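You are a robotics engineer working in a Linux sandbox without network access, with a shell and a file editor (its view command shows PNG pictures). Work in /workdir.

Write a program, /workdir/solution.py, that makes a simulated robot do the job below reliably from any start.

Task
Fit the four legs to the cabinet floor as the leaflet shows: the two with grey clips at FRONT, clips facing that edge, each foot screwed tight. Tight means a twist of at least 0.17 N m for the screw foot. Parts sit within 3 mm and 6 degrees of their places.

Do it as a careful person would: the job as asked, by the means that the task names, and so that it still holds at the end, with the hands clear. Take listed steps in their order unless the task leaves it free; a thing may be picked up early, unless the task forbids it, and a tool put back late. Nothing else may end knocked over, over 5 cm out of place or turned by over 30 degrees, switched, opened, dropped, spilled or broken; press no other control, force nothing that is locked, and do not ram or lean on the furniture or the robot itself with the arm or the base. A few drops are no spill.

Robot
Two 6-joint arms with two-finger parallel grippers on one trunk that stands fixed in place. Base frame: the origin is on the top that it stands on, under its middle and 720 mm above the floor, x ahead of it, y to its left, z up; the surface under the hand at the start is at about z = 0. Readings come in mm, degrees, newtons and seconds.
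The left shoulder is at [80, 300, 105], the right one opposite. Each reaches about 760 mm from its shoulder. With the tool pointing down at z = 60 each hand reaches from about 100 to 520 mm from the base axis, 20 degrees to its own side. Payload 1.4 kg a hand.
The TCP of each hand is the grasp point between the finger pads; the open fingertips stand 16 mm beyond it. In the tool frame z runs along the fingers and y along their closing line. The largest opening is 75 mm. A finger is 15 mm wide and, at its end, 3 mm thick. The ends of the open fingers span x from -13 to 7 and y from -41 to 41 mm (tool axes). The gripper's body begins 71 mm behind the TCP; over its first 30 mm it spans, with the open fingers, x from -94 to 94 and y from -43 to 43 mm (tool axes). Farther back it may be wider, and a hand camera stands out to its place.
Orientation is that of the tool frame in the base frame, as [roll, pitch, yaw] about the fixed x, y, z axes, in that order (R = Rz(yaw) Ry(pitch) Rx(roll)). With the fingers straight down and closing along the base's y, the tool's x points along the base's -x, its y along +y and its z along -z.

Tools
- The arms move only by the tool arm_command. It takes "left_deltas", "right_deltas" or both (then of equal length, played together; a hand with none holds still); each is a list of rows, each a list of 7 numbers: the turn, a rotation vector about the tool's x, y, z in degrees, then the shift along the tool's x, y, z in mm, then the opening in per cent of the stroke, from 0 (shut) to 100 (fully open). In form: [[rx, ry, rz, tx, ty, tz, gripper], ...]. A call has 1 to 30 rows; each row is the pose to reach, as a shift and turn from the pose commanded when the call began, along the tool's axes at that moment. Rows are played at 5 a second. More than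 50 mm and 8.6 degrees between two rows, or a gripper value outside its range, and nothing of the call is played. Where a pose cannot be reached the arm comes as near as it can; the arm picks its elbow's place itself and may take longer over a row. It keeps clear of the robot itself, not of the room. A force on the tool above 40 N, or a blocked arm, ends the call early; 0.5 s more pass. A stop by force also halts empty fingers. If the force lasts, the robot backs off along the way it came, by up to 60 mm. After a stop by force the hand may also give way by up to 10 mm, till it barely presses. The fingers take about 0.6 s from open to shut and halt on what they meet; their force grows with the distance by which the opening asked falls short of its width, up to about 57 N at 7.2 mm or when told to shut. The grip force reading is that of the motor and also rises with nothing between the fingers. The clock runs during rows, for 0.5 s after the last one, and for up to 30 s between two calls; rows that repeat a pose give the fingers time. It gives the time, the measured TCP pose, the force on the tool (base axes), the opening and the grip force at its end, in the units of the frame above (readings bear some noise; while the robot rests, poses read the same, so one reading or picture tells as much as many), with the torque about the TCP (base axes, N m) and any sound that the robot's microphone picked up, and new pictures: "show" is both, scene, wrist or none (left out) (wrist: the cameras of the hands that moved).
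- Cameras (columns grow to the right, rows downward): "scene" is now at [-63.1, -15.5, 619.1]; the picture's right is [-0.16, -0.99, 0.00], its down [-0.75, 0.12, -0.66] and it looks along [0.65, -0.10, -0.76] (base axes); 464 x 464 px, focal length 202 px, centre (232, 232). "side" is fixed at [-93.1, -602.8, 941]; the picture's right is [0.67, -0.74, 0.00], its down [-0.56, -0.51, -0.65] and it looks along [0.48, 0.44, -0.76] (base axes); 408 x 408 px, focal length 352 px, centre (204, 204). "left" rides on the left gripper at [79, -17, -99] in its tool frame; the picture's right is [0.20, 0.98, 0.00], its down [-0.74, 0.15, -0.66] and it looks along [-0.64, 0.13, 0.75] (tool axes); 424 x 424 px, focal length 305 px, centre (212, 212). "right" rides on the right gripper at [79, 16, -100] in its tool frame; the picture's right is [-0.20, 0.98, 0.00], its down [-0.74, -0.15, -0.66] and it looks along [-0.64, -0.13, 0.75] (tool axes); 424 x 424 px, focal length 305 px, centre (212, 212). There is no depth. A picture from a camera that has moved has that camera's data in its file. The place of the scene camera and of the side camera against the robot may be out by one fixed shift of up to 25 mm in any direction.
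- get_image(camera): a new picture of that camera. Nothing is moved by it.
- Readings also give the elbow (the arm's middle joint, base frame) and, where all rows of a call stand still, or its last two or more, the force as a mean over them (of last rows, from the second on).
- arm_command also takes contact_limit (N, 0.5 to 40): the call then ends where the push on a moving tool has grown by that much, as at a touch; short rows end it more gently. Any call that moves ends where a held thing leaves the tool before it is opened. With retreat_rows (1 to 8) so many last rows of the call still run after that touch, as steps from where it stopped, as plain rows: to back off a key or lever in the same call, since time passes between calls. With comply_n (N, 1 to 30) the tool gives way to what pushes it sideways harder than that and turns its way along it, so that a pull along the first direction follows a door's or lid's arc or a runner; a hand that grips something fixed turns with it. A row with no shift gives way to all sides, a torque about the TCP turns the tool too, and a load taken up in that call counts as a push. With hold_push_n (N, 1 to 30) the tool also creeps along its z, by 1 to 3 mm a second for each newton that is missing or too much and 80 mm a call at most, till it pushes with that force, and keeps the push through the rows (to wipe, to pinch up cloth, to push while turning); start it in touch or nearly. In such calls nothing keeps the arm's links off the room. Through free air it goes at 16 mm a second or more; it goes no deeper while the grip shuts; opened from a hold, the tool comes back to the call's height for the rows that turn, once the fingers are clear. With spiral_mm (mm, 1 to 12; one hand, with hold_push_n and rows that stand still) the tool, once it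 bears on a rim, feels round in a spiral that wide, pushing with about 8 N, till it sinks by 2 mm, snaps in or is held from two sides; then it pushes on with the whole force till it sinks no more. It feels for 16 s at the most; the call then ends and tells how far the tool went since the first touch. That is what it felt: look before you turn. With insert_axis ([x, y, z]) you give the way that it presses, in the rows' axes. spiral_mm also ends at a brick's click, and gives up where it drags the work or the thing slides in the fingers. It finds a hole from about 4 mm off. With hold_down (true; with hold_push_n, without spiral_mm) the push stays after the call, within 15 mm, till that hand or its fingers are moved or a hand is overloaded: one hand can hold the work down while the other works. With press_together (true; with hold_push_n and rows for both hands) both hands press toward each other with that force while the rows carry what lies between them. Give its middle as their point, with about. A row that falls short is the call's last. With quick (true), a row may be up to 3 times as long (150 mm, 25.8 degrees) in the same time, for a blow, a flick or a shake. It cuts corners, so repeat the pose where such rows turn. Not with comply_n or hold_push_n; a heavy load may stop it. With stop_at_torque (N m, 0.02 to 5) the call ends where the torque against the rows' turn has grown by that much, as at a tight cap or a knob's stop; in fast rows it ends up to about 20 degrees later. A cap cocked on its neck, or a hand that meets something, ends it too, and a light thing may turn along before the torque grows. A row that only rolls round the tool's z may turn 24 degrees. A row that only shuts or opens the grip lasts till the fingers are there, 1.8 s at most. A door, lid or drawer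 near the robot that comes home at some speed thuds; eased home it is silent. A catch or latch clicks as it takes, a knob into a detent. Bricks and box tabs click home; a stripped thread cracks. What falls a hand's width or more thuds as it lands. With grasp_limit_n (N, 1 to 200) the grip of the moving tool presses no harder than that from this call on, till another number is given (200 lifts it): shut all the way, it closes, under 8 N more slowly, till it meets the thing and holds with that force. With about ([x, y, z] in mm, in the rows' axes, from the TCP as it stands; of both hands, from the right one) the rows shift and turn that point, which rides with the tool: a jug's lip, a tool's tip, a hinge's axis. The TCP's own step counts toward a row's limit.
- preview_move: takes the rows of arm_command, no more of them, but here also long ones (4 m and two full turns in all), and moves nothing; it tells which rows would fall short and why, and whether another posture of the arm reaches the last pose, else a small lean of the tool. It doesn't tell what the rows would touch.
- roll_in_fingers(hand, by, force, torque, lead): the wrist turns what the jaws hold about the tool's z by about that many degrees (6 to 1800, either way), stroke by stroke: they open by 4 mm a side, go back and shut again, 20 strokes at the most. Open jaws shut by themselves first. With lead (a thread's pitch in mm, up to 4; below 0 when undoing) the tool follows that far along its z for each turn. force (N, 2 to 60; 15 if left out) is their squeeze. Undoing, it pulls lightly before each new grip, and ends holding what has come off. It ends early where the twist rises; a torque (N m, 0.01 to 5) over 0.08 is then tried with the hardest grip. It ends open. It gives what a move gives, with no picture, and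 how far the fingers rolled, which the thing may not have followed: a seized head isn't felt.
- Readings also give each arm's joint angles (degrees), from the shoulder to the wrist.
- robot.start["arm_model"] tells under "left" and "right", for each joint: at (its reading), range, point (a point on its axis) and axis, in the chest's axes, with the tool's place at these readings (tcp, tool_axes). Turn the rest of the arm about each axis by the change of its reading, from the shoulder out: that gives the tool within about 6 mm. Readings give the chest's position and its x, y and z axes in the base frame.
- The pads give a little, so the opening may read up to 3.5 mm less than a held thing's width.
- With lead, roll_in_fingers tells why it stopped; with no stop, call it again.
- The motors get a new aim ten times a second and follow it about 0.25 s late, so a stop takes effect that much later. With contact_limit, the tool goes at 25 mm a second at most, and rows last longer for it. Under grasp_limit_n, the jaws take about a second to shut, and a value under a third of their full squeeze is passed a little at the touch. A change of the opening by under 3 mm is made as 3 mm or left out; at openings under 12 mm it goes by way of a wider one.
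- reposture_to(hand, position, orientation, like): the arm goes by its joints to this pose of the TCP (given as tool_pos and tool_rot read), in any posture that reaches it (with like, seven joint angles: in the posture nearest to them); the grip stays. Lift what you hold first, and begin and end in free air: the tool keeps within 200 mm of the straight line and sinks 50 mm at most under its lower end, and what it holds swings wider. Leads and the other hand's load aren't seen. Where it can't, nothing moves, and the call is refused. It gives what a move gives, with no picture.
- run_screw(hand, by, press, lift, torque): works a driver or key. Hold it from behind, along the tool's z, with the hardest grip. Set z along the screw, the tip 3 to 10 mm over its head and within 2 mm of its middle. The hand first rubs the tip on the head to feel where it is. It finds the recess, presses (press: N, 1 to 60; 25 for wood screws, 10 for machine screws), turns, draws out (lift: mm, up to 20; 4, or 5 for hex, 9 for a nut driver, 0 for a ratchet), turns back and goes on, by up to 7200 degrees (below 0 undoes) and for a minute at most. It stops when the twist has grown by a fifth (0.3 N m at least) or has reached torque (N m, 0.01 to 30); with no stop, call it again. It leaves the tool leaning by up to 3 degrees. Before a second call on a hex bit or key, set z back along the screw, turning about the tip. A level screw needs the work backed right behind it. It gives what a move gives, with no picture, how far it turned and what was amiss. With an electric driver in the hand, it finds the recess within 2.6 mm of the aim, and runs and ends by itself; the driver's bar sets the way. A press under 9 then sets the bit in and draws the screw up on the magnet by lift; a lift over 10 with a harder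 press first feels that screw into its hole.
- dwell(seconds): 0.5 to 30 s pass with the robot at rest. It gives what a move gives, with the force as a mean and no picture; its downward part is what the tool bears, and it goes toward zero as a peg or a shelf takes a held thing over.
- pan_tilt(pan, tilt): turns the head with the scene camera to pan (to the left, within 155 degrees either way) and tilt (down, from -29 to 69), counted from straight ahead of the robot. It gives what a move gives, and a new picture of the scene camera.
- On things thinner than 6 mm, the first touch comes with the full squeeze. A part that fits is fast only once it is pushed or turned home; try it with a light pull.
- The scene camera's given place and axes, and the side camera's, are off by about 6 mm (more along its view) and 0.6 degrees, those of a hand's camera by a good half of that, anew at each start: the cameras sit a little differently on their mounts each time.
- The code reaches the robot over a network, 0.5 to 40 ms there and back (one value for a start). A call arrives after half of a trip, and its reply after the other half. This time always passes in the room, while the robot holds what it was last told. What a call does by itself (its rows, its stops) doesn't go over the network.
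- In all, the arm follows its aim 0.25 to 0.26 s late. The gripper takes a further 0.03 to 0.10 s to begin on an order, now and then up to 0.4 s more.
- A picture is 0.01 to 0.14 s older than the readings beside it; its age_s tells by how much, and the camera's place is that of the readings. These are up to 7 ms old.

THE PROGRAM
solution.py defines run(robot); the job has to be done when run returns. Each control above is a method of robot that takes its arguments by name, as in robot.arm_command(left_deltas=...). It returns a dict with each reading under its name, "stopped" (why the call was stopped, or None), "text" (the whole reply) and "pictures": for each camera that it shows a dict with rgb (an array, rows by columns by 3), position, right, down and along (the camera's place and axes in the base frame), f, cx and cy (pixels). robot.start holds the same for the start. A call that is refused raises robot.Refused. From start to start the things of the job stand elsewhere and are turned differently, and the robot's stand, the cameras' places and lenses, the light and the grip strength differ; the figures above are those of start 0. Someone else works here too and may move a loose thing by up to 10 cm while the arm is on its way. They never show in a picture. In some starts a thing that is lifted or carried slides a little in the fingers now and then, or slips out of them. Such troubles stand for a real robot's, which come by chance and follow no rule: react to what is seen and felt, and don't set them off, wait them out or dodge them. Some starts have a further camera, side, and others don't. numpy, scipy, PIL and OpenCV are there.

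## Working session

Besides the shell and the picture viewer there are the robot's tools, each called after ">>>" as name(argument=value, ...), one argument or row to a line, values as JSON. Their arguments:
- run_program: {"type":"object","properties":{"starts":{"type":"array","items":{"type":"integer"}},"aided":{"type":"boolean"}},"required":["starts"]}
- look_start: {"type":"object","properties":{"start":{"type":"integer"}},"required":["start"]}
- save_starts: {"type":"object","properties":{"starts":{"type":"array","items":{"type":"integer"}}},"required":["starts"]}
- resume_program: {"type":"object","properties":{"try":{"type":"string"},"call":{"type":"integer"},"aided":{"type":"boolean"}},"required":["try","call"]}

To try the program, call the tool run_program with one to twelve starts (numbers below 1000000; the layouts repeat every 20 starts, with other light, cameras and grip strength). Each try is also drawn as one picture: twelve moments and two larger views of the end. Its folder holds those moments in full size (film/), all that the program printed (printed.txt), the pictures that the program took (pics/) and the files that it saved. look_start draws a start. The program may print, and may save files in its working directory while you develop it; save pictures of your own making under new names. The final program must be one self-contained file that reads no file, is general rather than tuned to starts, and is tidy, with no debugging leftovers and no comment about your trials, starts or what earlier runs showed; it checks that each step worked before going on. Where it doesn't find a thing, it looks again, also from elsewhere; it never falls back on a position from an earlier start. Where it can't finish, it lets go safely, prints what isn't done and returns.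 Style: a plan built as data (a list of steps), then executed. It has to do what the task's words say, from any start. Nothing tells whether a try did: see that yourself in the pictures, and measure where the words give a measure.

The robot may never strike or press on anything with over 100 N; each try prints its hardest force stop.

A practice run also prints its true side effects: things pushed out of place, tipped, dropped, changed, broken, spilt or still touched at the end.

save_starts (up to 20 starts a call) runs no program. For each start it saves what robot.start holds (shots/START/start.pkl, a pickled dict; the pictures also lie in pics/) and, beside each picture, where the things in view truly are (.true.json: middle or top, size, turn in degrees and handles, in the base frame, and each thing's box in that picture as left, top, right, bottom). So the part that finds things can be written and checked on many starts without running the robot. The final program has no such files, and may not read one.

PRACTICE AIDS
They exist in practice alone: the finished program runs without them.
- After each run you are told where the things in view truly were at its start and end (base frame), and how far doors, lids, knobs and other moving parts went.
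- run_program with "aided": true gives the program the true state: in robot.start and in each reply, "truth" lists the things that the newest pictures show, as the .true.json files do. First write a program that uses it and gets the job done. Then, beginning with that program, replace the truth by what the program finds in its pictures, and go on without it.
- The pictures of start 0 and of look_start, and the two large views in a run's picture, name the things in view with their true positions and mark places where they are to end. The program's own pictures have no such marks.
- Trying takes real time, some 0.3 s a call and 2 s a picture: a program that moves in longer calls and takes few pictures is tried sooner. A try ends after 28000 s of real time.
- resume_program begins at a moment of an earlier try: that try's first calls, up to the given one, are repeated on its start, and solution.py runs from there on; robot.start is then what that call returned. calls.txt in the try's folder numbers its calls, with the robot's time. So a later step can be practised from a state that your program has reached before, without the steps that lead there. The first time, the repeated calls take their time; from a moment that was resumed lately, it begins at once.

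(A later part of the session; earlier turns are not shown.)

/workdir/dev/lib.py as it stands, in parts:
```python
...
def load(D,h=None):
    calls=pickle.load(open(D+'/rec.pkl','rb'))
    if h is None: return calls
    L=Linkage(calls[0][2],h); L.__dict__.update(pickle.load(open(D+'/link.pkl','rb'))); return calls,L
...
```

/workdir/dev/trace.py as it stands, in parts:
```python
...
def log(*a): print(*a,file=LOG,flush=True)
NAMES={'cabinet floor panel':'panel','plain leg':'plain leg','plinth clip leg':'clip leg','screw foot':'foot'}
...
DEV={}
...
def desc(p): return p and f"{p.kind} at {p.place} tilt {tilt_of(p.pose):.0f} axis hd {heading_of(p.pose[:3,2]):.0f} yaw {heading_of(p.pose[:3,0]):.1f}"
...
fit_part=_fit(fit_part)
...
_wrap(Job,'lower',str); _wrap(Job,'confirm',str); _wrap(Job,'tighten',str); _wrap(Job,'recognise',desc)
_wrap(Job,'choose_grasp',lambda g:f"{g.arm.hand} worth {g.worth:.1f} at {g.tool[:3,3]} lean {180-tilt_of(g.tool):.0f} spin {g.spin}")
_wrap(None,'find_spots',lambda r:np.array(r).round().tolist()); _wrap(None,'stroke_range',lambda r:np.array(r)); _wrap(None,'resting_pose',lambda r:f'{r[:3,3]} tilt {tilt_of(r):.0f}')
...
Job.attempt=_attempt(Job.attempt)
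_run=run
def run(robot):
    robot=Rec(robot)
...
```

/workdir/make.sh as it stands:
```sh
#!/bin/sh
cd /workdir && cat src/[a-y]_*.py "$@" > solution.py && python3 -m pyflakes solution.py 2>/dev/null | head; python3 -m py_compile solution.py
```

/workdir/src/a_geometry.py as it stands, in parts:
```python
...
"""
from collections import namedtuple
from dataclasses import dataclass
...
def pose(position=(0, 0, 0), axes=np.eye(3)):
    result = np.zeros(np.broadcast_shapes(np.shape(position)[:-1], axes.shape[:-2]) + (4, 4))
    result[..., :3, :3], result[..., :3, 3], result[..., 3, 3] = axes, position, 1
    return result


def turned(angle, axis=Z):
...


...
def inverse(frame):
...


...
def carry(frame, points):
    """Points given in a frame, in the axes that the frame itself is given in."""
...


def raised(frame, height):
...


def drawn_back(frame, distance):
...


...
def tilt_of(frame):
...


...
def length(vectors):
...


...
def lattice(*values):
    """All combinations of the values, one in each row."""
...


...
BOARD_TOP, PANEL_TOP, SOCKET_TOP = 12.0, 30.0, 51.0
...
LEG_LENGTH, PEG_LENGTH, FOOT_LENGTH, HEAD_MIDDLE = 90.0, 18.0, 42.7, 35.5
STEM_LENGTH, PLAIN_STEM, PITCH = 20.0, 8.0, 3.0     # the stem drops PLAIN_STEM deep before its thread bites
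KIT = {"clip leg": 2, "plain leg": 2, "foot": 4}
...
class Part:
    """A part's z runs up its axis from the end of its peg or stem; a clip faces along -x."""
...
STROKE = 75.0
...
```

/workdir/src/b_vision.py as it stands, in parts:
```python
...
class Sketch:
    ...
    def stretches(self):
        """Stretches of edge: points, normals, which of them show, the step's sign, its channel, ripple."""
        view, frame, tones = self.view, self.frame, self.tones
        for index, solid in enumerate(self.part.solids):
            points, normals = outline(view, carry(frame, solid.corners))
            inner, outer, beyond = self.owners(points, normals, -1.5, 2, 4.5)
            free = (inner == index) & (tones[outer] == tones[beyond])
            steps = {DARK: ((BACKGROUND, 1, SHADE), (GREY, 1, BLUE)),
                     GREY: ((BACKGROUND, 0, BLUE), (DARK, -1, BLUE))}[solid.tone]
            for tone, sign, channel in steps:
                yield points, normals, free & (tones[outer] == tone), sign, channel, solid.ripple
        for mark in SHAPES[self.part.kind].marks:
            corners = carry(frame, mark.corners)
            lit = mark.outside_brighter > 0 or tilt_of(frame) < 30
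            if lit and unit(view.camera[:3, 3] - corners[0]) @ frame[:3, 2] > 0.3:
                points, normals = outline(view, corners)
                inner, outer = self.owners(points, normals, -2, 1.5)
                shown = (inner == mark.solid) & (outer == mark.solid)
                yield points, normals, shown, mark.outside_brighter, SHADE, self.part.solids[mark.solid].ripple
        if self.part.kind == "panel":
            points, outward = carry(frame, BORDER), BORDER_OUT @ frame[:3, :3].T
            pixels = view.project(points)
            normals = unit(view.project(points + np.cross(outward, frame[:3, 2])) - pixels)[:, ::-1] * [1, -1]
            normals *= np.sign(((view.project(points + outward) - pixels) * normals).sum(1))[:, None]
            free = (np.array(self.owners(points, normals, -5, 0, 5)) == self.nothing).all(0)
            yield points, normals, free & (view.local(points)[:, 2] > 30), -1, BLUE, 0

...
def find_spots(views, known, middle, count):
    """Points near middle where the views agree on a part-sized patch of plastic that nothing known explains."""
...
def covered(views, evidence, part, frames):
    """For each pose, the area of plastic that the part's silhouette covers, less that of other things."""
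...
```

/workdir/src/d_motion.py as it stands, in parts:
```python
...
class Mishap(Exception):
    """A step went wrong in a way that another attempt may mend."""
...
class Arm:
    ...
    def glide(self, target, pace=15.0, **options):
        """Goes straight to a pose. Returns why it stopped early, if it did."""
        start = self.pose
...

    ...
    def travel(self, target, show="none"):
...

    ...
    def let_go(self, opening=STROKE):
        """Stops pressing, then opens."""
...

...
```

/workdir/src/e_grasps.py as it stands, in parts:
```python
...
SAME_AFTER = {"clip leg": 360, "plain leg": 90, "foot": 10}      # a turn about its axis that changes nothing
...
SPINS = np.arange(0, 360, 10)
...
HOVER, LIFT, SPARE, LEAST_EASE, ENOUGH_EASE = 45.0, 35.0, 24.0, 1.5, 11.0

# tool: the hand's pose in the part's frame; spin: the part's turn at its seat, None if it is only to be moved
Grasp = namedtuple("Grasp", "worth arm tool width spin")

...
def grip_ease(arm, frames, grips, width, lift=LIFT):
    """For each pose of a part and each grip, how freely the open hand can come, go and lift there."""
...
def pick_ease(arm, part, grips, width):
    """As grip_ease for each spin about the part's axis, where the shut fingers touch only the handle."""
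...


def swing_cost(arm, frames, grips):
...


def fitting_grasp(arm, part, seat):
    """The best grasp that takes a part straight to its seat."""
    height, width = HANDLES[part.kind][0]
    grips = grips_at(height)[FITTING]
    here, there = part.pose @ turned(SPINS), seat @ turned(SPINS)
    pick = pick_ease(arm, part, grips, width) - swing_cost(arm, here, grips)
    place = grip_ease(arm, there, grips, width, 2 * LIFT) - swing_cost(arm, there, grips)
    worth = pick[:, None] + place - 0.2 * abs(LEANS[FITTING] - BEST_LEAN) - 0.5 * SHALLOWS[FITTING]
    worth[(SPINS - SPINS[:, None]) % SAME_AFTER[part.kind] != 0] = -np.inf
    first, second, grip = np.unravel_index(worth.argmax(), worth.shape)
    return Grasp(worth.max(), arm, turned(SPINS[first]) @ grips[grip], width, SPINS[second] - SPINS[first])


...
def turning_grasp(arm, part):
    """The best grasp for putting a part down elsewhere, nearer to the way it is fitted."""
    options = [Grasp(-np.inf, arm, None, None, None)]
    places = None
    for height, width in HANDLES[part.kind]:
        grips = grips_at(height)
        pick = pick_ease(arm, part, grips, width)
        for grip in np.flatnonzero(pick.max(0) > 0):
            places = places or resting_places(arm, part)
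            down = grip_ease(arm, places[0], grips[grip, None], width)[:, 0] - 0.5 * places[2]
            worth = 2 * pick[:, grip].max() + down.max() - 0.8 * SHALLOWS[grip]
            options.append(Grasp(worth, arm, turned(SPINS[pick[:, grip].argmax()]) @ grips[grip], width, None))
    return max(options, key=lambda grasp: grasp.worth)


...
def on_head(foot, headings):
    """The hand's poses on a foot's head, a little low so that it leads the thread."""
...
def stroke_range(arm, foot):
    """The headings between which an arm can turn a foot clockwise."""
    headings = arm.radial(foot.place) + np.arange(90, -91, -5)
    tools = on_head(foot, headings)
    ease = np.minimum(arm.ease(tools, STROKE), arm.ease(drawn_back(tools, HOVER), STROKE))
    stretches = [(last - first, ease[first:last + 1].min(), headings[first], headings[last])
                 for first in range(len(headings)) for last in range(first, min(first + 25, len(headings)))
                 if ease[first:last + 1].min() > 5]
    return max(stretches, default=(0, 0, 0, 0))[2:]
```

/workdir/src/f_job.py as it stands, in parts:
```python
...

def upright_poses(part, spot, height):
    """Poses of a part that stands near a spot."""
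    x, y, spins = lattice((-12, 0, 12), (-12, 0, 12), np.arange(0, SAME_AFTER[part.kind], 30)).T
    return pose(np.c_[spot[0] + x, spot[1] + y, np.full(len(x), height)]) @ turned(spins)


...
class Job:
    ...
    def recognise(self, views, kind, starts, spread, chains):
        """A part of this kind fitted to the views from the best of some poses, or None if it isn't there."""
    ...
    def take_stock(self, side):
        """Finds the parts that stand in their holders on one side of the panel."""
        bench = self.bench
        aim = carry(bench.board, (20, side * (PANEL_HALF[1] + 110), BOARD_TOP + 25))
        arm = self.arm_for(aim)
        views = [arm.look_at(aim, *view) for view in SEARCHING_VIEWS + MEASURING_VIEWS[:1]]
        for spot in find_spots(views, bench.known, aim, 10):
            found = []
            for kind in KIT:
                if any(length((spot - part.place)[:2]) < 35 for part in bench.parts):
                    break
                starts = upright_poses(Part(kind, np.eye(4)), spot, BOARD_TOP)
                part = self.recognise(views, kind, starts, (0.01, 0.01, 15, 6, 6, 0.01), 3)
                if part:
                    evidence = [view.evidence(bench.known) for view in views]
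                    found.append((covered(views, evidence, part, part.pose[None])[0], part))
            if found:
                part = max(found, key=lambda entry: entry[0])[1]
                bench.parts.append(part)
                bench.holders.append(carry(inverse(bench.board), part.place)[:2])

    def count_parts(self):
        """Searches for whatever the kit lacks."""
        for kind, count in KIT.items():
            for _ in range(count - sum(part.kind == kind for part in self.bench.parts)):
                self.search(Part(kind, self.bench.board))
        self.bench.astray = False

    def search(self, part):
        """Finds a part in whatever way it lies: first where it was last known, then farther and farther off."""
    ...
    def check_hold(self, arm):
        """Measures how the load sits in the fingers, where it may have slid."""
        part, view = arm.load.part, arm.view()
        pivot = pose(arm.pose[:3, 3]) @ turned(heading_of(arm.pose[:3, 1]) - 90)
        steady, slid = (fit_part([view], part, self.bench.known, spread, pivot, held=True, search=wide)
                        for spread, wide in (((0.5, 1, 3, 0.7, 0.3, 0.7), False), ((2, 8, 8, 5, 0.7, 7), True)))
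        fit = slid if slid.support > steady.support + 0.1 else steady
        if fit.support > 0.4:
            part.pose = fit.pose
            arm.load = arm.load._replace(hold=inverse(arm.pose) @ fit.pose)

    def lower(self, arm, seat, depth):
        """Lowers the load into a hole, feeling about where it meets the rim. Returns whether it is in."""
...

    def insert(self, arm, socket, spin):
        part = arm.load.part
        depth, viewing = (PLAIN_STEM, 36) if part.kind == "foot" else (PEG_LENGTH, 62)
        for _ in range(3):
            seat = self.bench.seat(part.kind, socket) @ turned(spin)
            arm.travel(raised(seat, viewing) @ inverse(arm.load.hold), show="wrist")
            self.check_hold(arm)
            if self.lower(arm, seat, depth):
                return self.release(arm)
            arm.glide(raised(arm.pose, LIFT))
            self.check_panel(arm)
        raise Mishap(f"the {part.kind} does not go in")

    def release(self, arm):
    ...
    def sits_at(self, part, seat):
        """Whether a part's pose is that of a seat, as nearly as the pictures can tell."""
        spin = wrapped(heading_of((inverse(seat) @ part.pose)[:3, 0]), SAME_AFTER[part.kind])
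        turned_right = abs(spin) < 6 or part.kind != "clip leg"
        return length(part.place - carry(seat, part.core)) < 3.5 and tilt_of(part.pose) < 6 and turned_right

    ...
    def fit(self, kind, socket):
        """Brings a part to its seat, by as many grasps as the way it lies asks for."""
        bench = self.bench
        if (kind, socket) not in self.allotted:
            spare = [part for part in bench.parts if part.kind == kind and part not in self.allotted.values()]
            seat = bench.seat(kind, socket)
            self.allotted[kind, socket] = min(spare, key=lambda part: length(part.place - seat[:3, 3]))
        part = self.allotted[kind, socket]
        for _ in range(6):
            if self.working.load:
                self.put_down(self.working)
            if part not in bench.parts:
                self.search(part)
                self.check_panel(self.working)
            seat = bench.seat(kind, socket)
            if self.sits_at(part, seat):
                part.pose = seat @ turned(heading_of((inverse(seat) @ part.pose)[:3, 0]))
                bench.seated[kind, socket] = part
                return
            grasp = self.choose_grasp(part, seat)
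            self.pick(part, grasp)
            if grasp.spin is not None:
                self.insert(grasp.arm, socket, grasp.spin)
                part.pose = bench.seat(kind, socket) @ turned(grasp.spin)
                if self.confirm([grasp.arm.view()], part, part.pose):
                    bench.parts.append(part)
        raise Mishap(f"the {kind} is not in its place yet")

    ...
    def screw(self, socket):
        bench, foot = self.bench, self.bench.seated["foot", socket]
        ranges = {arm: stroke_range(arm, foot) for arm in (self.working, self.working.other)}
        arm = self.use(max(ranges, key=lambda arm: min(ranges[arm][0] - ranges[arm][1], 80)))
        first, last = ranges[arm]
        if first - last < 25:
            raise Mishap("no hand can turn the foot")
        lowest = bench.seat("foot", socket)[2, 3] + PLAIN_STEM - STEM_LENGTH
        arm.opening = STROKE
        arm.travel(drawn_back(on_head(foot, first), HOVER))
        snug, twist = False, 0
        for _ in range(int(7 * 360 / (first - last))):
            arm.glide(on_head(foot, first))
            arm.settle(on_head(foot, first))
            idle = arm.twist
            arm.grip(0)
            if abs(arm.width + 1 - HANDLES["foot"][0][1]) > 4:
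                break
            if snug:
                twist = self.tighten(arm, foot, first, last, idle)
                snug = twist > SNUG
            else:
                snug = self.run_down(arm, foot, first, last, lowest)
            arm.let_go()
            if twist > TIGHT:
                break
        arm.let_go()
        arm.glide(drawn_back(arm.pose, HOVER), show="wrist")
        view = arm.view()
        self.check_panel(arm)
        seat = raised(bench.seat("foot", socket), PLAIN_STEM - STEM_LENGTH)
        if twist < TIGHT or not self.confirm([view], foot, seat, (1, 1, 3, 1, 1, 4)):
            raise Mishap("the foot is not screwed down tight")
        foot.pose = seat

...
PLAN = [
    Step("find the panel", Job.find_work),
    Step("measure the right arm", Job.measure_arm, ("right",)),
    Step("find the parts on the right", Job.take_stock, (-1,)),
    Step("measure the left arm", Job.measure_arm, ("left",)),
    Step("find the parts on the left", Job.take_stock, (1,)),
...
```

```bash
cd /workdir/runs/013_start0 && cut -c1-200 log.txt | awk '/===== fit the clip leg at the front left/{exit} {print}' | grep -v "^   fit" | head -120
```

```text
===== find the panel
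> find_work
< find_work  cpu 0.7
===== measure the right arm
> measure_arm right
  2 r t5 rows 14 at [ 231.1 -118.   158.9] hd 45 err 0.4 0.8 F [1.2, 0.6, 0.4] Mz -0.01 w 74.9   
  3 r t8 rows 9 at [ 287.6 -134.5  162.6] hd 89 err 0.8 1.8 F [-0.1, 0.0, -0.6] Mz -0.01 w 74.9   
  4 r t10 rows 8 at [ 262.1 -102.2  148. ] hd 55 err 0.8 1.6 F [0.3, 1.0, 0.2] Mz 0.0 w 74.9   
  5 r t13 rows 12 at [215.  -59.2 159.7] hd -1 err 0.4 0.6 F [0.8, 0.7, 0.0] Mz 0.0 w 74.9   
  6 r t16 rows 12 at [249.2 -88.  333.9] hd 38 err 0.4 1.0 F [0.2, 0.9, 0.9] Mz -0.03 w 74.9   
  7 r t19 rows 11 at [ 197.6 -164.1  169.7] hd 49 err 0.4 1.7 F [-0.2, -0.5, -0.5] Mz -0.01 w 74.9   
> calibrate
< calibrate [0.5 0.7 0.5 0.6 0.5] cpu 0.8
< measure_arm right  cpu 3.5
===== find the parts on the right
> take_stock -1
  8 r t26 rows 16 at [ 302.2 -260.4  148.6] hd -28 err 0.2 1.8 F [-1.1, -0.1, -0.1] Mz 0.03 w 74.9   
  9 r t28 rows 7 at [ 263.8 -275.9  160.2] hd -4 err 0.6 1.4 F [0.2, 0.4, 0.1] Mz -0.01 w 74.9   
  10 r t30 rows 7 at [ 298.  -297.9  150.5] hd 22 err 0.4 1.4 F [0.3, -0.2, -0.6] Mz 0.04 w 74.9   
  11 r t32 rows 7 at [ 260.6 -273.4  162.3] hd -4 err 0.6 1.4 F [0.8, 1.0, 0.1] Mz -0.02 w 74.9   
< find_spots 10 [[270.0, -223.0, 91.0], [256.0, -293.0, 37.0], [396.0, -300.0, 46.0], [438.0, -307.0, 10.0], [284.0, -209.0, 19.0], [382.0, -223.0, 37.0], [361.0, -286.0, 82.0], [270.0, -328.0, 10.0],
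> recognise clip leg 3
< recognise clip leg 3 clip leg at [ 264.9 -225.1   57. ] tilt 0 axis hd -87 yaw 0.4 cpu 1.1
> recognise plain leg 3
< recognise plain leg 3 plain leg at [ 264.9 -225.    57. ] tilt 0 axis hd 76 yaw 2.7 cpu 0.5
> recognise foot 3
< recognise foot 3 None cpu 0.6
> recognise clip leg 3
< recognise clip leg 3 None cpu 0.8
> recognise plain leg 3
< recognise plain leg 3 None cpu 0.5
> recognise foot 3
< recognise foot 3 foot at [ 255.  -298.7   41. ] tilt 0 axis hd 82 yaw 30.6 cpu 1.0
> recognise clip leg 3
< recognise clip leg 3 None cpu 1.1
> recognise plain leg 3
< recognise plain leg 3 None cpu 0.7
> recognise foot 3
< recognise foot 3 foot at [ 396.9 -299.    41. ] tilt 0 axis hd 54 yaw -3.2 cpu 0.7
> recognise clip leg 3
< recognise clip leg 3 None cpu 0.7
> recognise plain leg 3
< recognise plain leg 3 None cpu 0.5
> recognise foot 3
< recognise foot 3 None cpu 0.6
> recognise clip leg 3
< recognise clip leg 3 None cpu 0.7
> recognise plain leg 3
< recognise plain leg 3 plain leg at [ 381.6 -225.1   57. ] tilt 0 axis hd 19 yaw -3.8 cpu 0.5
> recognise foot 3
< recognise foot 3 None cpu 0.6
> recognise clip leg 3
< recognise clip leg 3 None cpu 0.7
> recognise plain leg 3
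< recognise plain leg 3 None cpu 0.6
> recognise foot 3
< recognise foot 3 None cpu 0.7
< take_stock -1  cpu 13.6
===== measure the left arm
> measure_arm left
  12 r t47 rows 6 at [ 251.3 -287.6  240.3] hd -5 err 0.4 1.4 F [0.4, 0.6, -0.6] Mz -0.02 w 74.9   
  13 l t51 rows 16 at [230.7  53.1 177.6] hd -53 err 0.3 1.1 F [-0.3, -0.1, 1.4] Mz -0.03 w 74.9   
  14 l t53 rows 9 at [221.  -14.1 153.5] hd -8 err 0.1 0.7 F [1.0, -0.9, 0.2] Mz -0.03 w 74.9   
  15 l t56 rows 9 at [240.   25.9 161.9] hd -42 err 0.7 0.9 F [1.0, -0.6, -0.4] Mz -0.01 w 74.9   
  16 l t59 rows 11 at [301.2  62.8 159. ] hd -98 err 0.4 1.3 F [0.2, -0.8, 0.4] Mz 0.01 w 74.9   
  17 l t61 rows 5 at [256.8 114.1 170.1] hd -78 err 0.4 1.1 F [-0.1, 0.1, 0.7] Mz 0.04 w 74.9   
> calibrate
< calibrate [0.3 0.7 0.4 0.5 0.5] cpu 0.7
< measure_arm left  cpu 4.2
===== find the parts on the left
> take_stock 1
  18 l t66 rows 7 at [317.7 232.6 151.5] hd -65 err 0.6 0.9 F [0.3, -1.9, 0.3] Mz 0.0 w 74.9   
  19 l t68 rows 9 at [281.3 217.4 168.8] hd -26 err 0.6 0.3 F [-0.4, 0.5, -0.2] Mz -0.04 w 74.9   
  20 l t70 rows 8 at [275.7 173.  165. ] hd 15 err 0.2 1.0 F [0.3, -0.4, -0.7] Mz 0.01 w 74.9   
  21 l t72 rows 8 at [251.4 229.8 184. ] hd -25 err 0.4 1.3 F [-0.2, -0.2, 1.1] Mz -0.01 w 74.9   
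< find_spots 10 [[340.0, 142.0, 73.0], [396.0, 296.0, 28.0], [424.0, 135.0, 37.0], [354.0, 289.0, 73.0], [424.0, 219.0, 28.0], [515.0, 100.0, 19.0], [459.0, 114.0, 46.0], [396.0, 149.0, 91.0], [368.0,
> recognise clip leg 3
< recognise clip leg 3 clip leg at [344.3 137.6  57. ] tilt 0 axis hd -88 yaw -0.9 cpu 1.4
> recognise plain leg 3
< recognise plain leg 3 plain leg at [344.4 137.5  57. ] tilt 0 axis hd -76 yaw 17.3 cpu 0.6
> recognise foot 3
< recognise foot 3 None cpu 0.7
> recognise clip leg 3
< recognise clip leg 3 None cpu 0.7
> recognise plain leg 3
< recognise plain leg 3 None cpu 0.5
> recognise foot 3
< recognise foot 3 foot at [383.8 285.6  41. ] tilt 0 axis hd 35 yaw 24.9 cpu 0.8
> recognise clip leg 3
< recognise clip leg 3 None cpu 1.1
> recognise plain leg 3
< recognise plain leg 3 plain leg at [421.5 137.5  57. ] tilt 0 axis hd 49 yaw 43.8 cpu 0.6
> recognise foot 3
< recognise foot 3 None cpu 0.6
> recognise clip leg 3
< recognise clip leg 3 None cpu 0.8
> recognise plain leg 3
< recognise plain leg 3 None cpu 0.6
> recognise foot 3
< recognise foot 3 foot at [414.5 216.3  41. ] tilt 0 axis hd 39 yaw -36.8 cpu 1.3
> recognise clip leg 3
< recognise clip leg 3 None cpu 1.4
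> recognise plain leg 3
< recognise plain leg 3 None cpu 0.8
> recognise foot 3
< recognise foot 3 None cpu 1.3
> recognise clip leg 3
< recognise clip leg 3 None cpu 1.5
> recognise plain leg 3
< recognise plain leg 3 None cpu 0.9
> recognise foot 3
< recognise foot 3 None cpu 1.1
> recognise clip leg 3
< recognise clip leg 3 None cpu 1.0
> recognise plain leg 3
< recognise plain leg 3 None cpu 0.5
> recognise foot 3
< recognise foot 3 None cpu 0.7
< take_stock 1  cpu 20.1
===== count the parts
```

View /workdir/runs/013_start0/film.png

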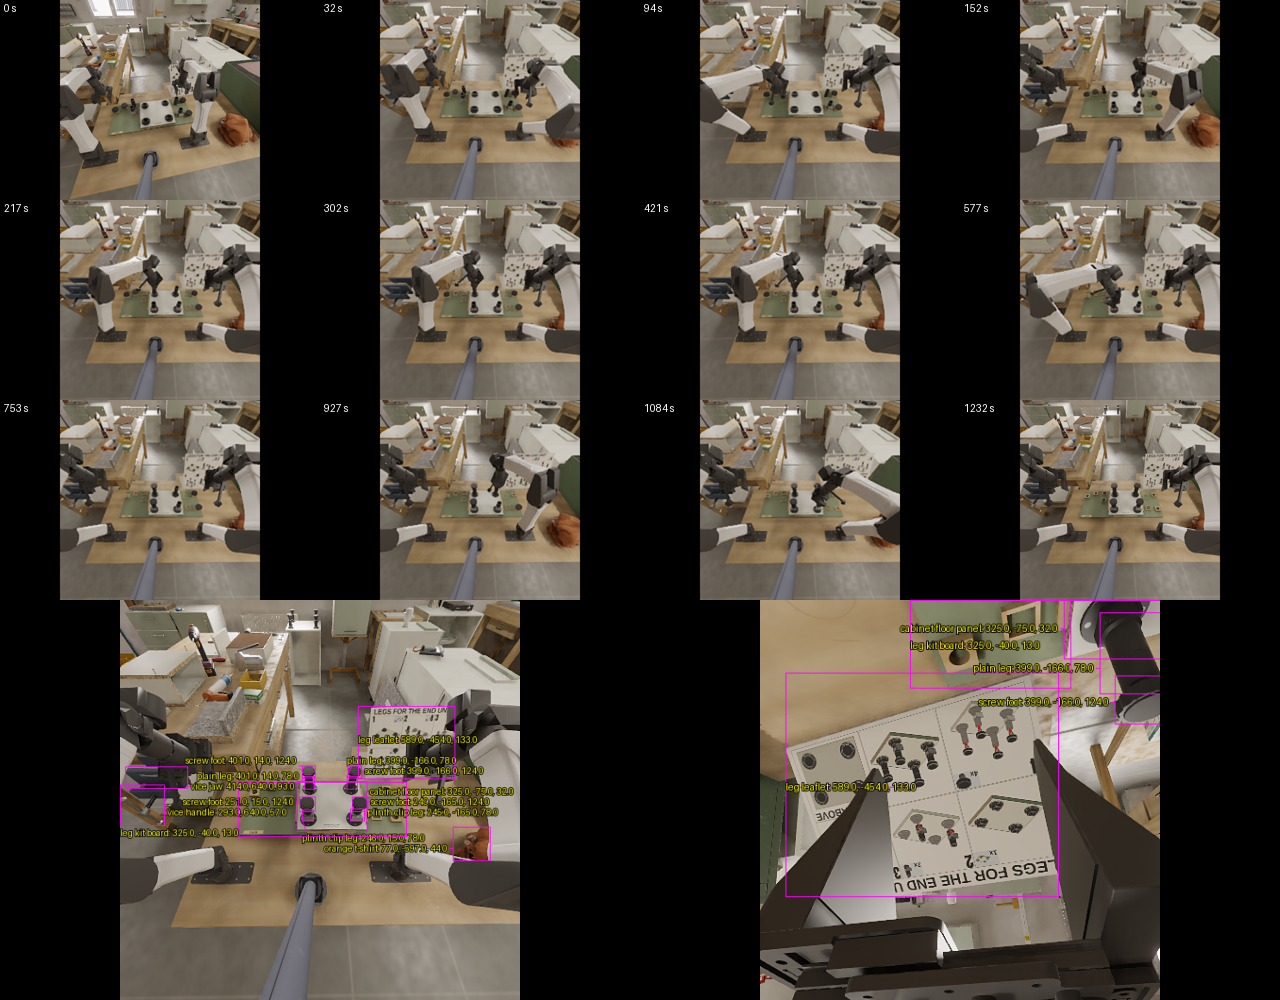

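```bash
cd /workdir/runs/013_start0 && sed -n '/===== count/,/===== fit the clip leg at the front right/p' log.txt | cut -c1-190; echo ...; sed -n '/===== fit the plain leg at the rear left/,/===== set the foot on the rear left/p' log.txt | cut -c1-170 | grep -v "rows" | head -90
```

```text
===== count the parts
> count_parts
< count_parts  cpu 0.0
SHIFT [  5. -31.   0.]
PART clip leg at [ 264.9 -225.1   57. ] tilt 0 axis hd -87 yaw 0.4 true frame [ 269.9 -256.1   12. ]
PART foot at [ 255.  -298.7   41. ] tilt 0 axis hd 82 yaw 30.6 true frame [ 260.  -329.7   12. ]
PART foot at [ 396.9 -299.    41. ] tilt 0 axis hd 54 yaw -3.2 true frame [ 401.9 -330.1   12. ]
PART plain leg at [ 381.6 -225.1   57. ] tilt 0 axis hd 19 yaw -3.8 true frame [ 386.6 -256.1   12. ]
PART clip leg at [344.3 137.6  57. ] tilt 0 axis hd -88 yaw -0.9 true frame [349.3 106.6  12. ]
PART foot at [383.8 285.6  41. ] tilt 0 axis hd 35 yaw 24.9 true frame [388.8 254.6  12. ]
PART plain leg at [421.5 137.5  57. ] tilt 0 axis hd 49 yaw 43.8 true frame [426.5 106.5  12. ]
PART foot at [414.5 216.3  41. ] tilt 0 axis hd 39 yaw -36.8 true frame [419.5 185.3  12. ]
===== find the FRONT edge
> find_front
< find_front  cpu 0.0
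===== fit the clip leg at the front left
> fit clip leg front left
> choose_grasp clip leg
< choose_grasp clip leg left worth 19.6 at [-1.7  0.6 72.2] lean 25 spin 0 cpu 0.2
> pick clip leg
  22 l t94 rows 7 at [324.5 144.8 125.4] hd -21 err 0.3 0.5 F [-0.1, 0.3, 0.4] Mz -0.01 w 55.9   
   fit clip leg 1  support 0.80 186 moved [ 0.3  0.6  1.1  0.6  0.2 -0.2]
  23 l t95 rows 2 at [326.2 144.5 124.8] hd -20 err 0.2 0.2 F [-0.6, 0.7, -1.5] Mz -0.04 w 55.9   
  24 l t98 rows 4 at [342.5 137.8  84.2] hd -20 err 0.4 1.1 F [-0.2, -0.1, 1.1] Mz -0.04 w 55.9 {'contact_limit': 10}  
  25 l t99 rows 2 at [343.7 138.1  83.3] hd -20 err 0.2 0.7 F [-0.7, 0.2, -0.3] Mz 0.03 w 55.9 {'contact_limit': 10}  
  26 l t100 rows 1 at [343.6 138.   83.5] hd -20 err 0.1 0.5 F [-0.1, -0.1, 0.4] Mz 0.0 w 30.7   
  27 l t101 rows 4 at [342.3 138.5 117.5] hd -20 err 0.3 1.7 F [0.1, -1.0, -0.9] Mz -0.01 w 30.7   
< pick clip leg  cpu 0.4
> insert front left
  28 l t103 rows 7 at [244.   46.4 168.6] hd -20 err 0.4 2.0 F [-0.2, 1.2, -1.0] Mz 0.0 w 30.7   
   fit clip leg 1 held support 0.60 207 moved [ 0.9 -1.8 -1.1  0.  -0.1  1.7]
   fit clip leg 1 held support 0.72 207 moved [ 1.2 -2.8 -1.  -1.7 -0.5  2.8]
> lower
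  29 l t105 rows 4 at [245.9  47.5 124.8] hd -19 err 0.4 1.6 F [0.6, 0.8, -0.8] Mz 0.02 w 30.7   
  30 l t106 rows 2 at [245.5  46.5 126. ] hd -19 err 0.3 0.5 F [-0.5, 0.4, 0.1] Mz -0.01 w 30.7   
  31 l t108 rows 8 at [245.4  45.9 103.7] hd -19 err 0.5 5.0 F [0.6, 1.2, 1.7] Mz 0.0 w 30.7 {'contact_limit': 10} stopped in row 8 (left hand): the force on the tool changed by as much as w
< lower True cpu 0.0
  32 l t109 rows 1 at [245.4  45.9 103.6] hd -19 err 0.2 0.1 F [0.2, -0.1, 1.7] Mz -0.03 w 30.7   
  33 l t110 rows 1 at [245.4  45.8 103.8] hd -19 err 0.1 0.1 F [-0.5, 0.6, -0.4] Mz 0.0 w 54.7   
  34 l t112 rows 5 at [228.7  51.9 144. ] hd -19 err 0.3 1.7 F [0.7, 0.0, 0.4] Mz -0.03 w 54.7   
< insert front left  cpu 0.6
> confirm clip leg
   fit clip leg 1  support 0.92 179 moved [ 0.2  0.7 -0.9 -0.5 -1.3 -0.8]
< confirm clip leg True cpu 0.1
< fit clip leg front left  cpu 1.3
===== fit the clip leg at the front right
...
===== fit the plain leg at the rear left
> fit plain leg rear left
> choose_grasp plain leg
< choose_grasp plain leg left worth 20.8 at [-0.9  1.6 72.2] lean 25 spin 0 cpu 0.7
> pick plain leg
   fit plain leg 1  support 0.74 159 moved [0.1 0.6 0.2 0.5 0.9 0.1]
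< pick plain leg  cpu 0.6
> insert rear left
   fit plain leg 1 held support 0.58 83 moved [0.1 0.1 0.2 0.  0.1 1. ]
   fit plain leg 1 held support 0.63 83 moved [-0.2  3.4 11.   2.3  0.2  1.2]
> lower
< lower False cpu 0.0
> check_panel
   fit panel 1  support 0.90 278 moved [-0.  -0.  -0.   0.3 -0.2  0.2]
< check_panel  cpu 0.5
   fit plain leg 1 held support 0.60 81 moved [-0.1  0.1  0.2 -0.   0.   0.1]
   fit plain leg 1 held support 0.62 83 moved [-0.4  2.5  9.   1.6  0.1  0.2]
> lower
< lower False cpu 0.0
> check_panel
   fit panel 1  support 0.91 278 moved [ 0.  -0.  -0.1  0.2  0.3  0.2]
< check_panel  cpu 0.8
   fit plain leg 1 held support 0.60 83 moved [-0.1  0.  -0.1 -0.   0.   0. ]
   fit plain leg 1 held support 0.63 83 moved [-0.3  3.2 11.3  1.9  0.   0.2]
> lower
< lower False cpu 0.0
> check_panel
   fit panel 1  support 0.89 276 moved [ 0.  -0.  -0.  -0.6 -0.5  0.2]
< check_panel  cpu 0.6
MISHAP insert the plain leg does not go in
MISHAP fit the plain leg does not go in
> fit plain leg rear left
> put_down
< resting_pose [285. 232.  12.] tilt 0 cpu 0.5
< put_down  cpu 0.7
> search plain leg
< find_spots 3 [[285.0, 231.0, 37.0], [320.0, 217.0, 10.0], [355.0, 189.0, 10.0]] cpu 0.1
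> recognise plain leg 6
   fit plain leg 3  support 0.77 330 moved [ 0.   0.2 -7.7 -1.1  0.3  0.6]
   fit plain leg 3  support 0.78 325 moved [ 0.1  0.1 15.9 -0.8  0.5  1.1]
   fit plain leg 3  support 0.73 329 moved [  0.5   0.8 -13.6  -1.4   0.5  -0.2]
   fit plain leg 3  support 0.44 212 moved [-1.8 -1.4  1.7 -1.2  0.4  1.9]
   fit plain leg 3  support 0.40 216 moved [ 1.7 -2.8 -0.1 -2.   0.5  1. ]
   fit plain leg 3  support 0.45 218 moved [ 1.  -2.   2.7 -1.3  0.4  0.2]
< recognise plain leg 6 plain leg at [284.2 231.4  56.9] tilt 0 axis hd -180 yaw -74.7 cpu 0.9
< search plain leg  cpu 2.1
> check_panel
   fit panel 1  support 0.91 335 moved [ 0.  -0.  -0.1 -0.7 -0.2 -0. ]
< check_panel  cpu 0.6
> choose_grasp plain leg
< choose_grasp plain leg left worth 21.8 at [-1.2 -1.4 72.2] lean 25 spin 270 cpu 0.2
> pick plain leg
   fit plain leg 1  support 0.85 143 moved [ 0.1  0.1  0.9  1.4 -0.1 -0.6]
< pick plain leg  cpu 0.4
> insert rear left
   fit plain leg 1 held support 0.70 143 moved [-0.1  0.2 -0.2  1.   0.2  0.1]
   fit plain leg 1 held support 0.85 85 moved [ 0.2 -1.4 -0.4 -0.4 -0.1 -0.4]
> lower
< lower True cpu 0.0
< insert rear left  cpu 0.4
> confirm plain leg
   fit plain leg 1  support 0.93 123 moved [ 0.3  0.5  0.3  1.1 -0.6  1. ]
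< confirm plain leg True cpu 0.1
< fit plain leg rear left  cpu 4.6
===== set the foot on the rear left leg
```

```bash
cd /workdir/runs/013_start0 && sed -n '/===== set the foot on the rear left/,$p' log.txt | grep -E "=====|fit |stopped|tighten|confirm|lower|stroke_range|MISHAP|torque" | cut -c1-175 | awk '!/stop_at_torque/ || /stopped/' | head -90; sed -n '/> tighten/,/< tighten/p' log.txt | awk '{for(i=1;i<=NF;i++) if($i=="Mz") printf "%s ",$(i+1)} /< tighten/{print ""}'
```

```text
===== set the foot on the rear left leg
> fit foot rear left
   fit foot 1  support 0.81 117 moved [-0.1 -0.2  0.3  1.  -1.1  1.2]
   fit foot 1 held support 0.89 74 moved [-0.2 -0.9 -0.3  0.2 -0.2  0.3]
   fit foot 1 held support 0.89 76 moved [-0.3 -2.4  0.9  0.8 -0.3 -0.4]
> lower
< lower True cpu 0.0
> confirm foot
   fit foot 1  support 0.98 94 moved [ 0.  -0.3 -0.2 -1.1 -0.3  1.5]
< confirm foot True cpu 0.0
< fit foot rear left  cpu 1.6
===== screw the rear left foot tight
< stroke_range foot [ -5.1 -70.1] cpu 0.0
< stroke_range foot [0 0] cpu 0.0
  257 l t509 rows 11 at [393.3  46.  135.4] hd -17 err 22.1 1.0 F [0.3, -0.1, 1.1] Mz 0.0 w 50.4 {'stop_at_torque': 0.15} stopped in row 5 (left hand): the torque grew by the 
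> tighten foot
< tighten foot 0.61 cpu 0.1
   fit panel 1  support 0.96 271 moved [-0.  -0.   0.   0.3 -0.   0.1]
> confirm foot
   fit foot 1  support 0.79 96 moved [ 0.  -0.4  0.2 -0.9 -0.3  1.4]
< confirm foot True cpu 0.1
===== set the foot on the front left leg
> fit foot front left
   fit foot 1  support 0.72 119 moved [-0.   0.1  0.1  0.5 -1.1  0.4]
   fit foot 1 held support 0.87 103 moved [-0.2 -0.6 -0.4  0.9 -0.2  1. ]
   fit foot 1 held support 0.90 103 moved [-0.3 -0.7 -2.7  1.4 -0.2  0.8]
> lower
< lower True cpu 0.0
> confirm foot
   fit foot 1  support 0.88 83 moved [ 0.3 -0.   0.3  0.   0.6 -0.4]
< confirm foot True cpu 0.1
< fit foot front left  cpu 1.5
===== screw the front left foot tight
< stroke_range foot [  -6.3 -106.3] cpu 0.0
< stroke_range foot [0 0] cpu 0.0
  374 l t725 rows 17 at [244.3  47.8 135.2] hd -42 err 15.9 0.8 F [0.4, 1.3, -0.5] Mz 0.03 w 50.4 {'stop_at_torque': 0.15} stopped in row 13 (left hand): the torque grew by th
> tighten foot
< tighten foot 0.61 cpu 0.1
   fit panel 1  support 0.93 236 moved [-0.  -0.   0.1  1.1  0.9  0. ]
> confirm foot
   fit foot 1  support 0.89 78 moved [ 0.  -0.4  0.  -1.1 -1.1 -0.6]
< confirm foot True cpu 0.0
===== set the foot on the rear right leg
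> fit foot rear right
   fit foot 1  support 0.80 119 moved [ 0.1 -0.8  0.7  0.3  1.1  1. ]
   fit foot 1 held support 0.69 108 moved [-0.2 -0.6 -0.4 -0.  -0.1  0.5]
   fit foot 1 held support 0.70 107 moved [-0.4 -0.5 -1.9 -0.4 -0.1  0.8]
> lower
< lower True cpu 0.0
> confirm foot
   fit foot 1  support 0.78 96 moved [-0.2  0.1  0.8 -1.5  0.2  0.4]
< confirm foot True cpu 0.0
< fit foot rear right  cpu 1.4
===== screw the rear right foot tight
< stroke_range foot [ 66.1 -28.9] cpu 0.0
< stroke_range foot [0 0] cpu 0.0
  498 r t951 rows 16 at [ 393.7 -135.6  134.7] hd 56 err 39.1 0.8 F [-0.4, -0.1, -0.5] Mz -0.01 w 50.4 {'stop_at_torque': 0.15} stopped in row 5 (right hand): the torque grew 
> tighten foot
< tighten foot 0.67 cpu 0.1
   fit panel 1  support 0.97 270 moved [-0.  -0.  -0.1 -0.7 -0.7 -0. ]
> confirm foot
   fit foot 1  support 0.78 97 moved [-0.1 -0.5 -0.6 -0.6 -0.5  2. ]
< confirm foot True cpu 0.1
===== set the foot on the front right leg
> fit foot front right
   fit foot 1  support 0.81 116 moved [-0.3 -0.1  0.3 -0.2  0.1  1.2]
   fit foot 1 held support 0.85 48 moved [-0.  -0.7 -0.3 -0.1 -0.1  0.5]
   fit foot 1 held support 0.96 52 moved [-0.9 -3.1  0.6  0.2  0.1 -0.4]
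> lower
< lower True cpu 0.0
> confirm foot
   fit foot 1  support 0.82 89 moved [ 0.  -0.2  0.1 -1.4 -0.7  0.4]
< confirm foot True cpu 0.1
< fit foot front right  cpu 1.6
===== screw the front right foot tight
< stroke_range foot [74.2  4.2] cpu 0.0
< stroke_range foot [0 0] cpu 0.0
  648 r t1199 rows 12 at [ 242.  -134.5  135.5] hd 25 err 20.6 0.5 F [-0.2, -0.7, 0.3] Mz 0.04 w 50.4 {'stop_at_torque': 0.15} stopped in row 6 (right hand): the torque grew b
> tighten foot
< tighten foot 0.75 cpu 0.1
   fit panel 1  support 0.97 221 moved [ 0.  -0.   0.  -0.8  1.1 -0. ]
> confirm foot
   fit foot 1  support 0.76 88 moved [ 0.1 -0.3 -0.2 -0.2 -0.9 -0. ]
< confirm foot True cpu 0.1
===== check all parts
> confirm clip leg
   fit clip leg 3  support 0.81 263 moved [-0.6  0.5 -1.1  1.1 -1.4  0.8]
< confirm clip leg True cpu 0.2
> confirm clip leg
   fit clip leg 3  support 0.94 70 moved [ 0.7  0.4  0.3  0.8 -0.6 -0.4]
0.18 0.18 0.22 0.25 0.29 0.33 0.35 0.31 0.61 
0.12 0.21 0.2 0.24 0.27 0.29 0.3 0.29 0.6 
0.18 0.23 0.22 0.28 0.31 0.32 0.28 0.32 0.67 
0.18 0.3 0.28 0.29 0.31 0.45 0.78 
```

```bash
cd /workdir && python3 - <<'EOF'
def sub(f,*pairs):
    s=open(f).read()
    for a,b in pairs:
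        assert s.count(a)==1,(f,a,s.count(a)); s=s.replace(a,b)
    open(f,'w').write(s)
open('dev/sub.py','w').write('''def sub(f,*pairs):
    f='/workdir/'+f; s=open(f).read()
    for a,b in pairs:
        assert s.count(a)==1,(f,a,s.count(a)); s=s.replace(a,b)
    open(f,'w').write(s)
''')
sub('src/b_vision.py',("@ frame[:3, 2] > 0.3:","@ frame[:3, 2] > 0.2:"))
sub('src/e_grasps.py',
("""# tool: the hand's pose in the part's frame; spin: the part's turn at its seat, None if it is only to be moved
Grasp = namedtuple("Grasp", "worth arm tool width spin")""","""# tool: the hand's pose in the part's frame; fits: whether it takes the part to its seat or only turns it
Grasp = namedtuple("Grasp", "worth arm tool width fits")"""),
("""def fitting_grasp(arm, part, seat):""","""def seat_ease(arm, seats, grips, width):
    return grip_ease(arm, seats, grips, width, 2 * LIFT) - swing_cost(arm, seats, grips)


def fitting_grasp(arm, part, seat):"""),
("""    here, there = part.pose @ turned(SPINS), seat @ turned(SPINS)
    pick = pick_ease(arm, part, grips, width) - swing_cost(arm, here, grips)
    place = grip_ease(arm, there, grips, width, 2 * LIFT) - swing_cost(arm, there, grips)
""","""    pick = pick_ease(arm, part, grips, width) - swing_cost(arm, part.pose @ turned(SPINS), grips)
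    place = seat_ease(arm, seat @ turned(SPINS), grips, width)
"""),
("""    first, second, grip = np.unravel_index(worth.argmax(), worth.shape)
    return Grasp(worth.max(), arm, turned(SPINS[first]) @ grips[grip], width, SPINS[second] - SPINS[first])
""","""    spin, _, grip = np.unravel_index(worth.argmax(), worth.shape)
    return Grasp(worth.max(), arm, turned(SPINS[spin]) @ grips[grip], width, True)


def fitting_pose(arm, seat):
    \"\"\"Of the ways round in which the arm's load may go into its seat, the easiest.\"\"\"
    part, hold, width = arm.load
    seats = seat @ turned(np.arange(0, 360, SAME_AFTER[part.kind]))
    worth = seat_ease(arm, seats, inverse(hold)[None], width)[:, 0]
    if worth.max() == -np.inf:
        raise Mishap(f"the {part.kind} cannot be fitted from this grasp")
    return seats[worth.argmax()]
"""),
("options = [Grasp(-np.inf, arm, None, None, None)]","options = [Grasp(-np.inf, arm, None, None, False)]"),
("@ grips[grip], width, None))","@ grips[grip], width, False))"),
("""    tools = on_head(foot, headings)
    ease = np.minimum(arm.ease(tools, STROKE), arm.ease(drawn_back(tools, HOVER), STROKE))
""","""    ease = arm.ease(on_head(foot, headings), STROKE)
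"""),
("if ease[first:last + 1].min() > 5]","if ease[first:last + 1].min() > 4]"),
)
sub('src/f_job.py',
('''def upright_poses(part, spot, height):
    """Poses of a part that stands near a spot."""
    x, y, spins = lattice((-12, 0, 12), (-12, 0, 12), np.arange(0, SAME_AFTER[part.kind], 30)).T
    return pose(np.c_[spot[0] + x, spot[1] + y, np.full(len(x), height)]) @ turned(spins)
''','''def holder_poses(kind, spot, board):
    """Poses of a part in a holder near a spot. The holders hide the pegs, but are square to the board."""
    x, y, spins = lattice((-12, 0, 12), (-12, 0, 12), SPINS[::3] if kind == "clip leg" else [0]).T
    return pose(np.c_[spot[0] + x, spot[1] + y, np.full(len(x), BOARD_TOP)], board[:3, :3]) @ turned(spins)
'''),
('''        for spot in find_spots(views, bench.known, aim, 10):
            found = []
            for kind in KIT:
                if any(length((spot - part.place)[:2]) < 35 for part in bench.parts):
                    break
                starts = upright_poses(Part(kind, np.eye(4)), spot, BOARD_TOP)
                part = self.recognise(views, kind, starts, (0.01, 0.01, 15, 6, 6, 0.01), 3)
                if part:
                    evidence = [view.evidence(bench.known) for view in views]
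                    found.append((covered(views, evidence, part, part.pose[None])[0], part))
            if found:
                part = max(found, key=lambda entry: entry[0])[1]
                bench.parts.append(part)
''','''        for spot in find_spots(views, bench.known, aim, 10):
            if any(length((spot - part.place)[:2]) < 35 for part in bench.parts):
                continue
            found = [self.recognise(views, kind, holder_poses(kind, spot, bench.board),
                                    (0.01, 0.01, 15 if kind == "clip leg" else 0.01, 6, 6, 0.01), 3) for kind in KIT]
            if any(found):
                evidence = [view.evidence(bench.known) for view in views]
                part = max(filter(None, found), key=lambda part: covered(views, evidence, part, part.pose[None]))
                bench.parts.append(part)
'''),
('''        """Searches for whatever the kit lacks."""
        for kind, count in KIT.items():
            for _ in range(count - sum(part.kind == kind for part in self.bench.parts)):
                self.search(Part(kind, self.bench.board))
        self.bench.astray = False
''','''        """Searches for whatever the kit lacks, and anew for a kind of which there seem to be too many."""
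        bench = self.bench
        found = Counter(part.kind for part in bench.parts)
        bench.parts = [part for part in bench.parts if found[part.kind] <= KIT[part.kind]]
        for kind in (Counter(KIT) - Counter(part.kind for part in bench.parts)).elements():
            self.search(Part(kind, bench.board))
        bench.astray = False
'''),
('''        steady, slid = (fit_part([view], part, self.bench.known, spread, pivot, held=True, search=wide)
                        for spread, wide in (((0.5, 1, 3, 0.7, 0.3, 0.7), False), ((2, 8, 8, 5, 0.7, 7), True)))
''','''        steady = fit_part([view], part, self.bench.known, (0.5, 1, 2, 0.7, 0.3, 0.7), pivot, held=True)
        slid = max((fit_part([view], Part(part.kind, part.pose @ turned(spin)), self.bench.known,
                             (2, 8, 8, 5, 0.7, 7), pivot, held=True, search=True)
                    for spin in ((0, -30, 30) if part.kind == "plain leg" else (0,))), key=lambda fit: fit.support)
'''),
('''    def insert(self, arm, socket, spin):
        part = arm.load.part
        depth, viewing = (PLAIN_STEM, 36) if part.kind == "foot" else (PEG_LENGTH, 62)
        for _ in range(3):
            seat = self.bench.seat(part.kind, socket) @ turned(spin)
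            arm.travel(raised(seat, viewing) @ inverse(arm.load.hold), show="wrist")
            self.check_hold(arm)
            if self.lower(arm, seat, depth):
                return self.release(arm)
''','''    def insert(self, arm, socket):
        part = arm.load.part
        depth, viewing = (PLAIN_STEM, 36) if part.kind == "foot" else (PEG_LENGTH, 62)
        for _ in range(3):
            seat = self.bench.seat(part.kind, socket)
            arm.travel(raised(fitting_pose(arm, seat), viewing) @ inverse(arm.load.hold), show="wrist")
            self.check_hold(arm)
            seat = fitting_pose(arm, seat)
            if self.lower(arm, seat, depth):
                self.release(arm)
                part.pose = seat
                return
'''),
('''            if grasp.spin is not None:
                self.insert(grasp.arm, socket, grasp.spin)
                part.pose = bench.seat(kind, socket) @ turned(grasp.spin)
''','''            if grasp.fits:
                self.insert(grasp.arm, socket)
'''),
("carry(seat, part.core)) < 3.5","carry(seat, part.core)) < 4.5"),
("        arm.travel(drawn_back(on_head(foot, first), HOVER))\n","        entry = on_head(foot, (first + last) / 2)\n        arm.travel(drawn_back(entry, HOVER))\n        arm.glide(entry)\n"),
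("""        arm.let_go()
        arm.glide(drawn_back(arm.pose, HOVER), show="wrist")
        view = arm.view()""","""        arm.let_go()
        arm.glide(on_head(foot, (first + last) / 2))
        arm.glide(drawn_back(arm.pose, HOVER), show="wrist")
        view = arm.view()"""),
)
sub('src/a_geometry.py',("from collections import namedtuple","from collections import Counter, namedtuple"))
sub('dev/trace.py',("spin {g.spin}","fits {g.fits}"),
("_run=run\n",'''def true_near(r,kind,p):
    c=[t for t in r.get('truth',[]) if NAMES.get(t['name'])==kind]
    return min(c,key=lambda t:length(np.array(t['centre'])-p)) if c else None
def centre(part,frame=None): return carry(part.pose if frame is None else frame,{'foot':(0,0,21.3),'plain leg':(0,0,45),'clip leg':(-4.7,0,45)}[part.kind])+DEV.get('shift',0)
def versus(r,part,frame=None):
    c=centre(part,frame); t=true_near(r,part.kind,c)
    return t and f"est-true {c-t['centre']} tilt {tilt_of(part.pose if frame is None else frame):.1f} true tilt {t['tilt']} yaw {t['yaw']} true at {t['centre']}"
def _hold(f):
    def g(s,arm):
        before=arm.load.part.pose; f(s,arm); p=arm.load.part
        log('HOLD',p.kind,'blind',versus(arm.reading,p,before)); log('HOLD',p.kind,'seen ',versus(arm.reading,p),'tip moved',p.pose[:3,3]-before[:3,3])
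    return g
Job.check_hold=_hold(Job.check_hold)
def _search(f):
    def g(s,part):
        f(s,part); log('FOUND',desc(part),versus(s.working.reading,part))
    return g
Job.search=_search(Job.search)
_run=run
'''))
EOF
cat > dev/noscrew.py <<'EOF'
PLAN[:]=[s for s in PLAN if s.action.__name__!='screw']
EOF
./make.sh dev/trace.py dev/noscrew.py
```

```text
(no output)
```

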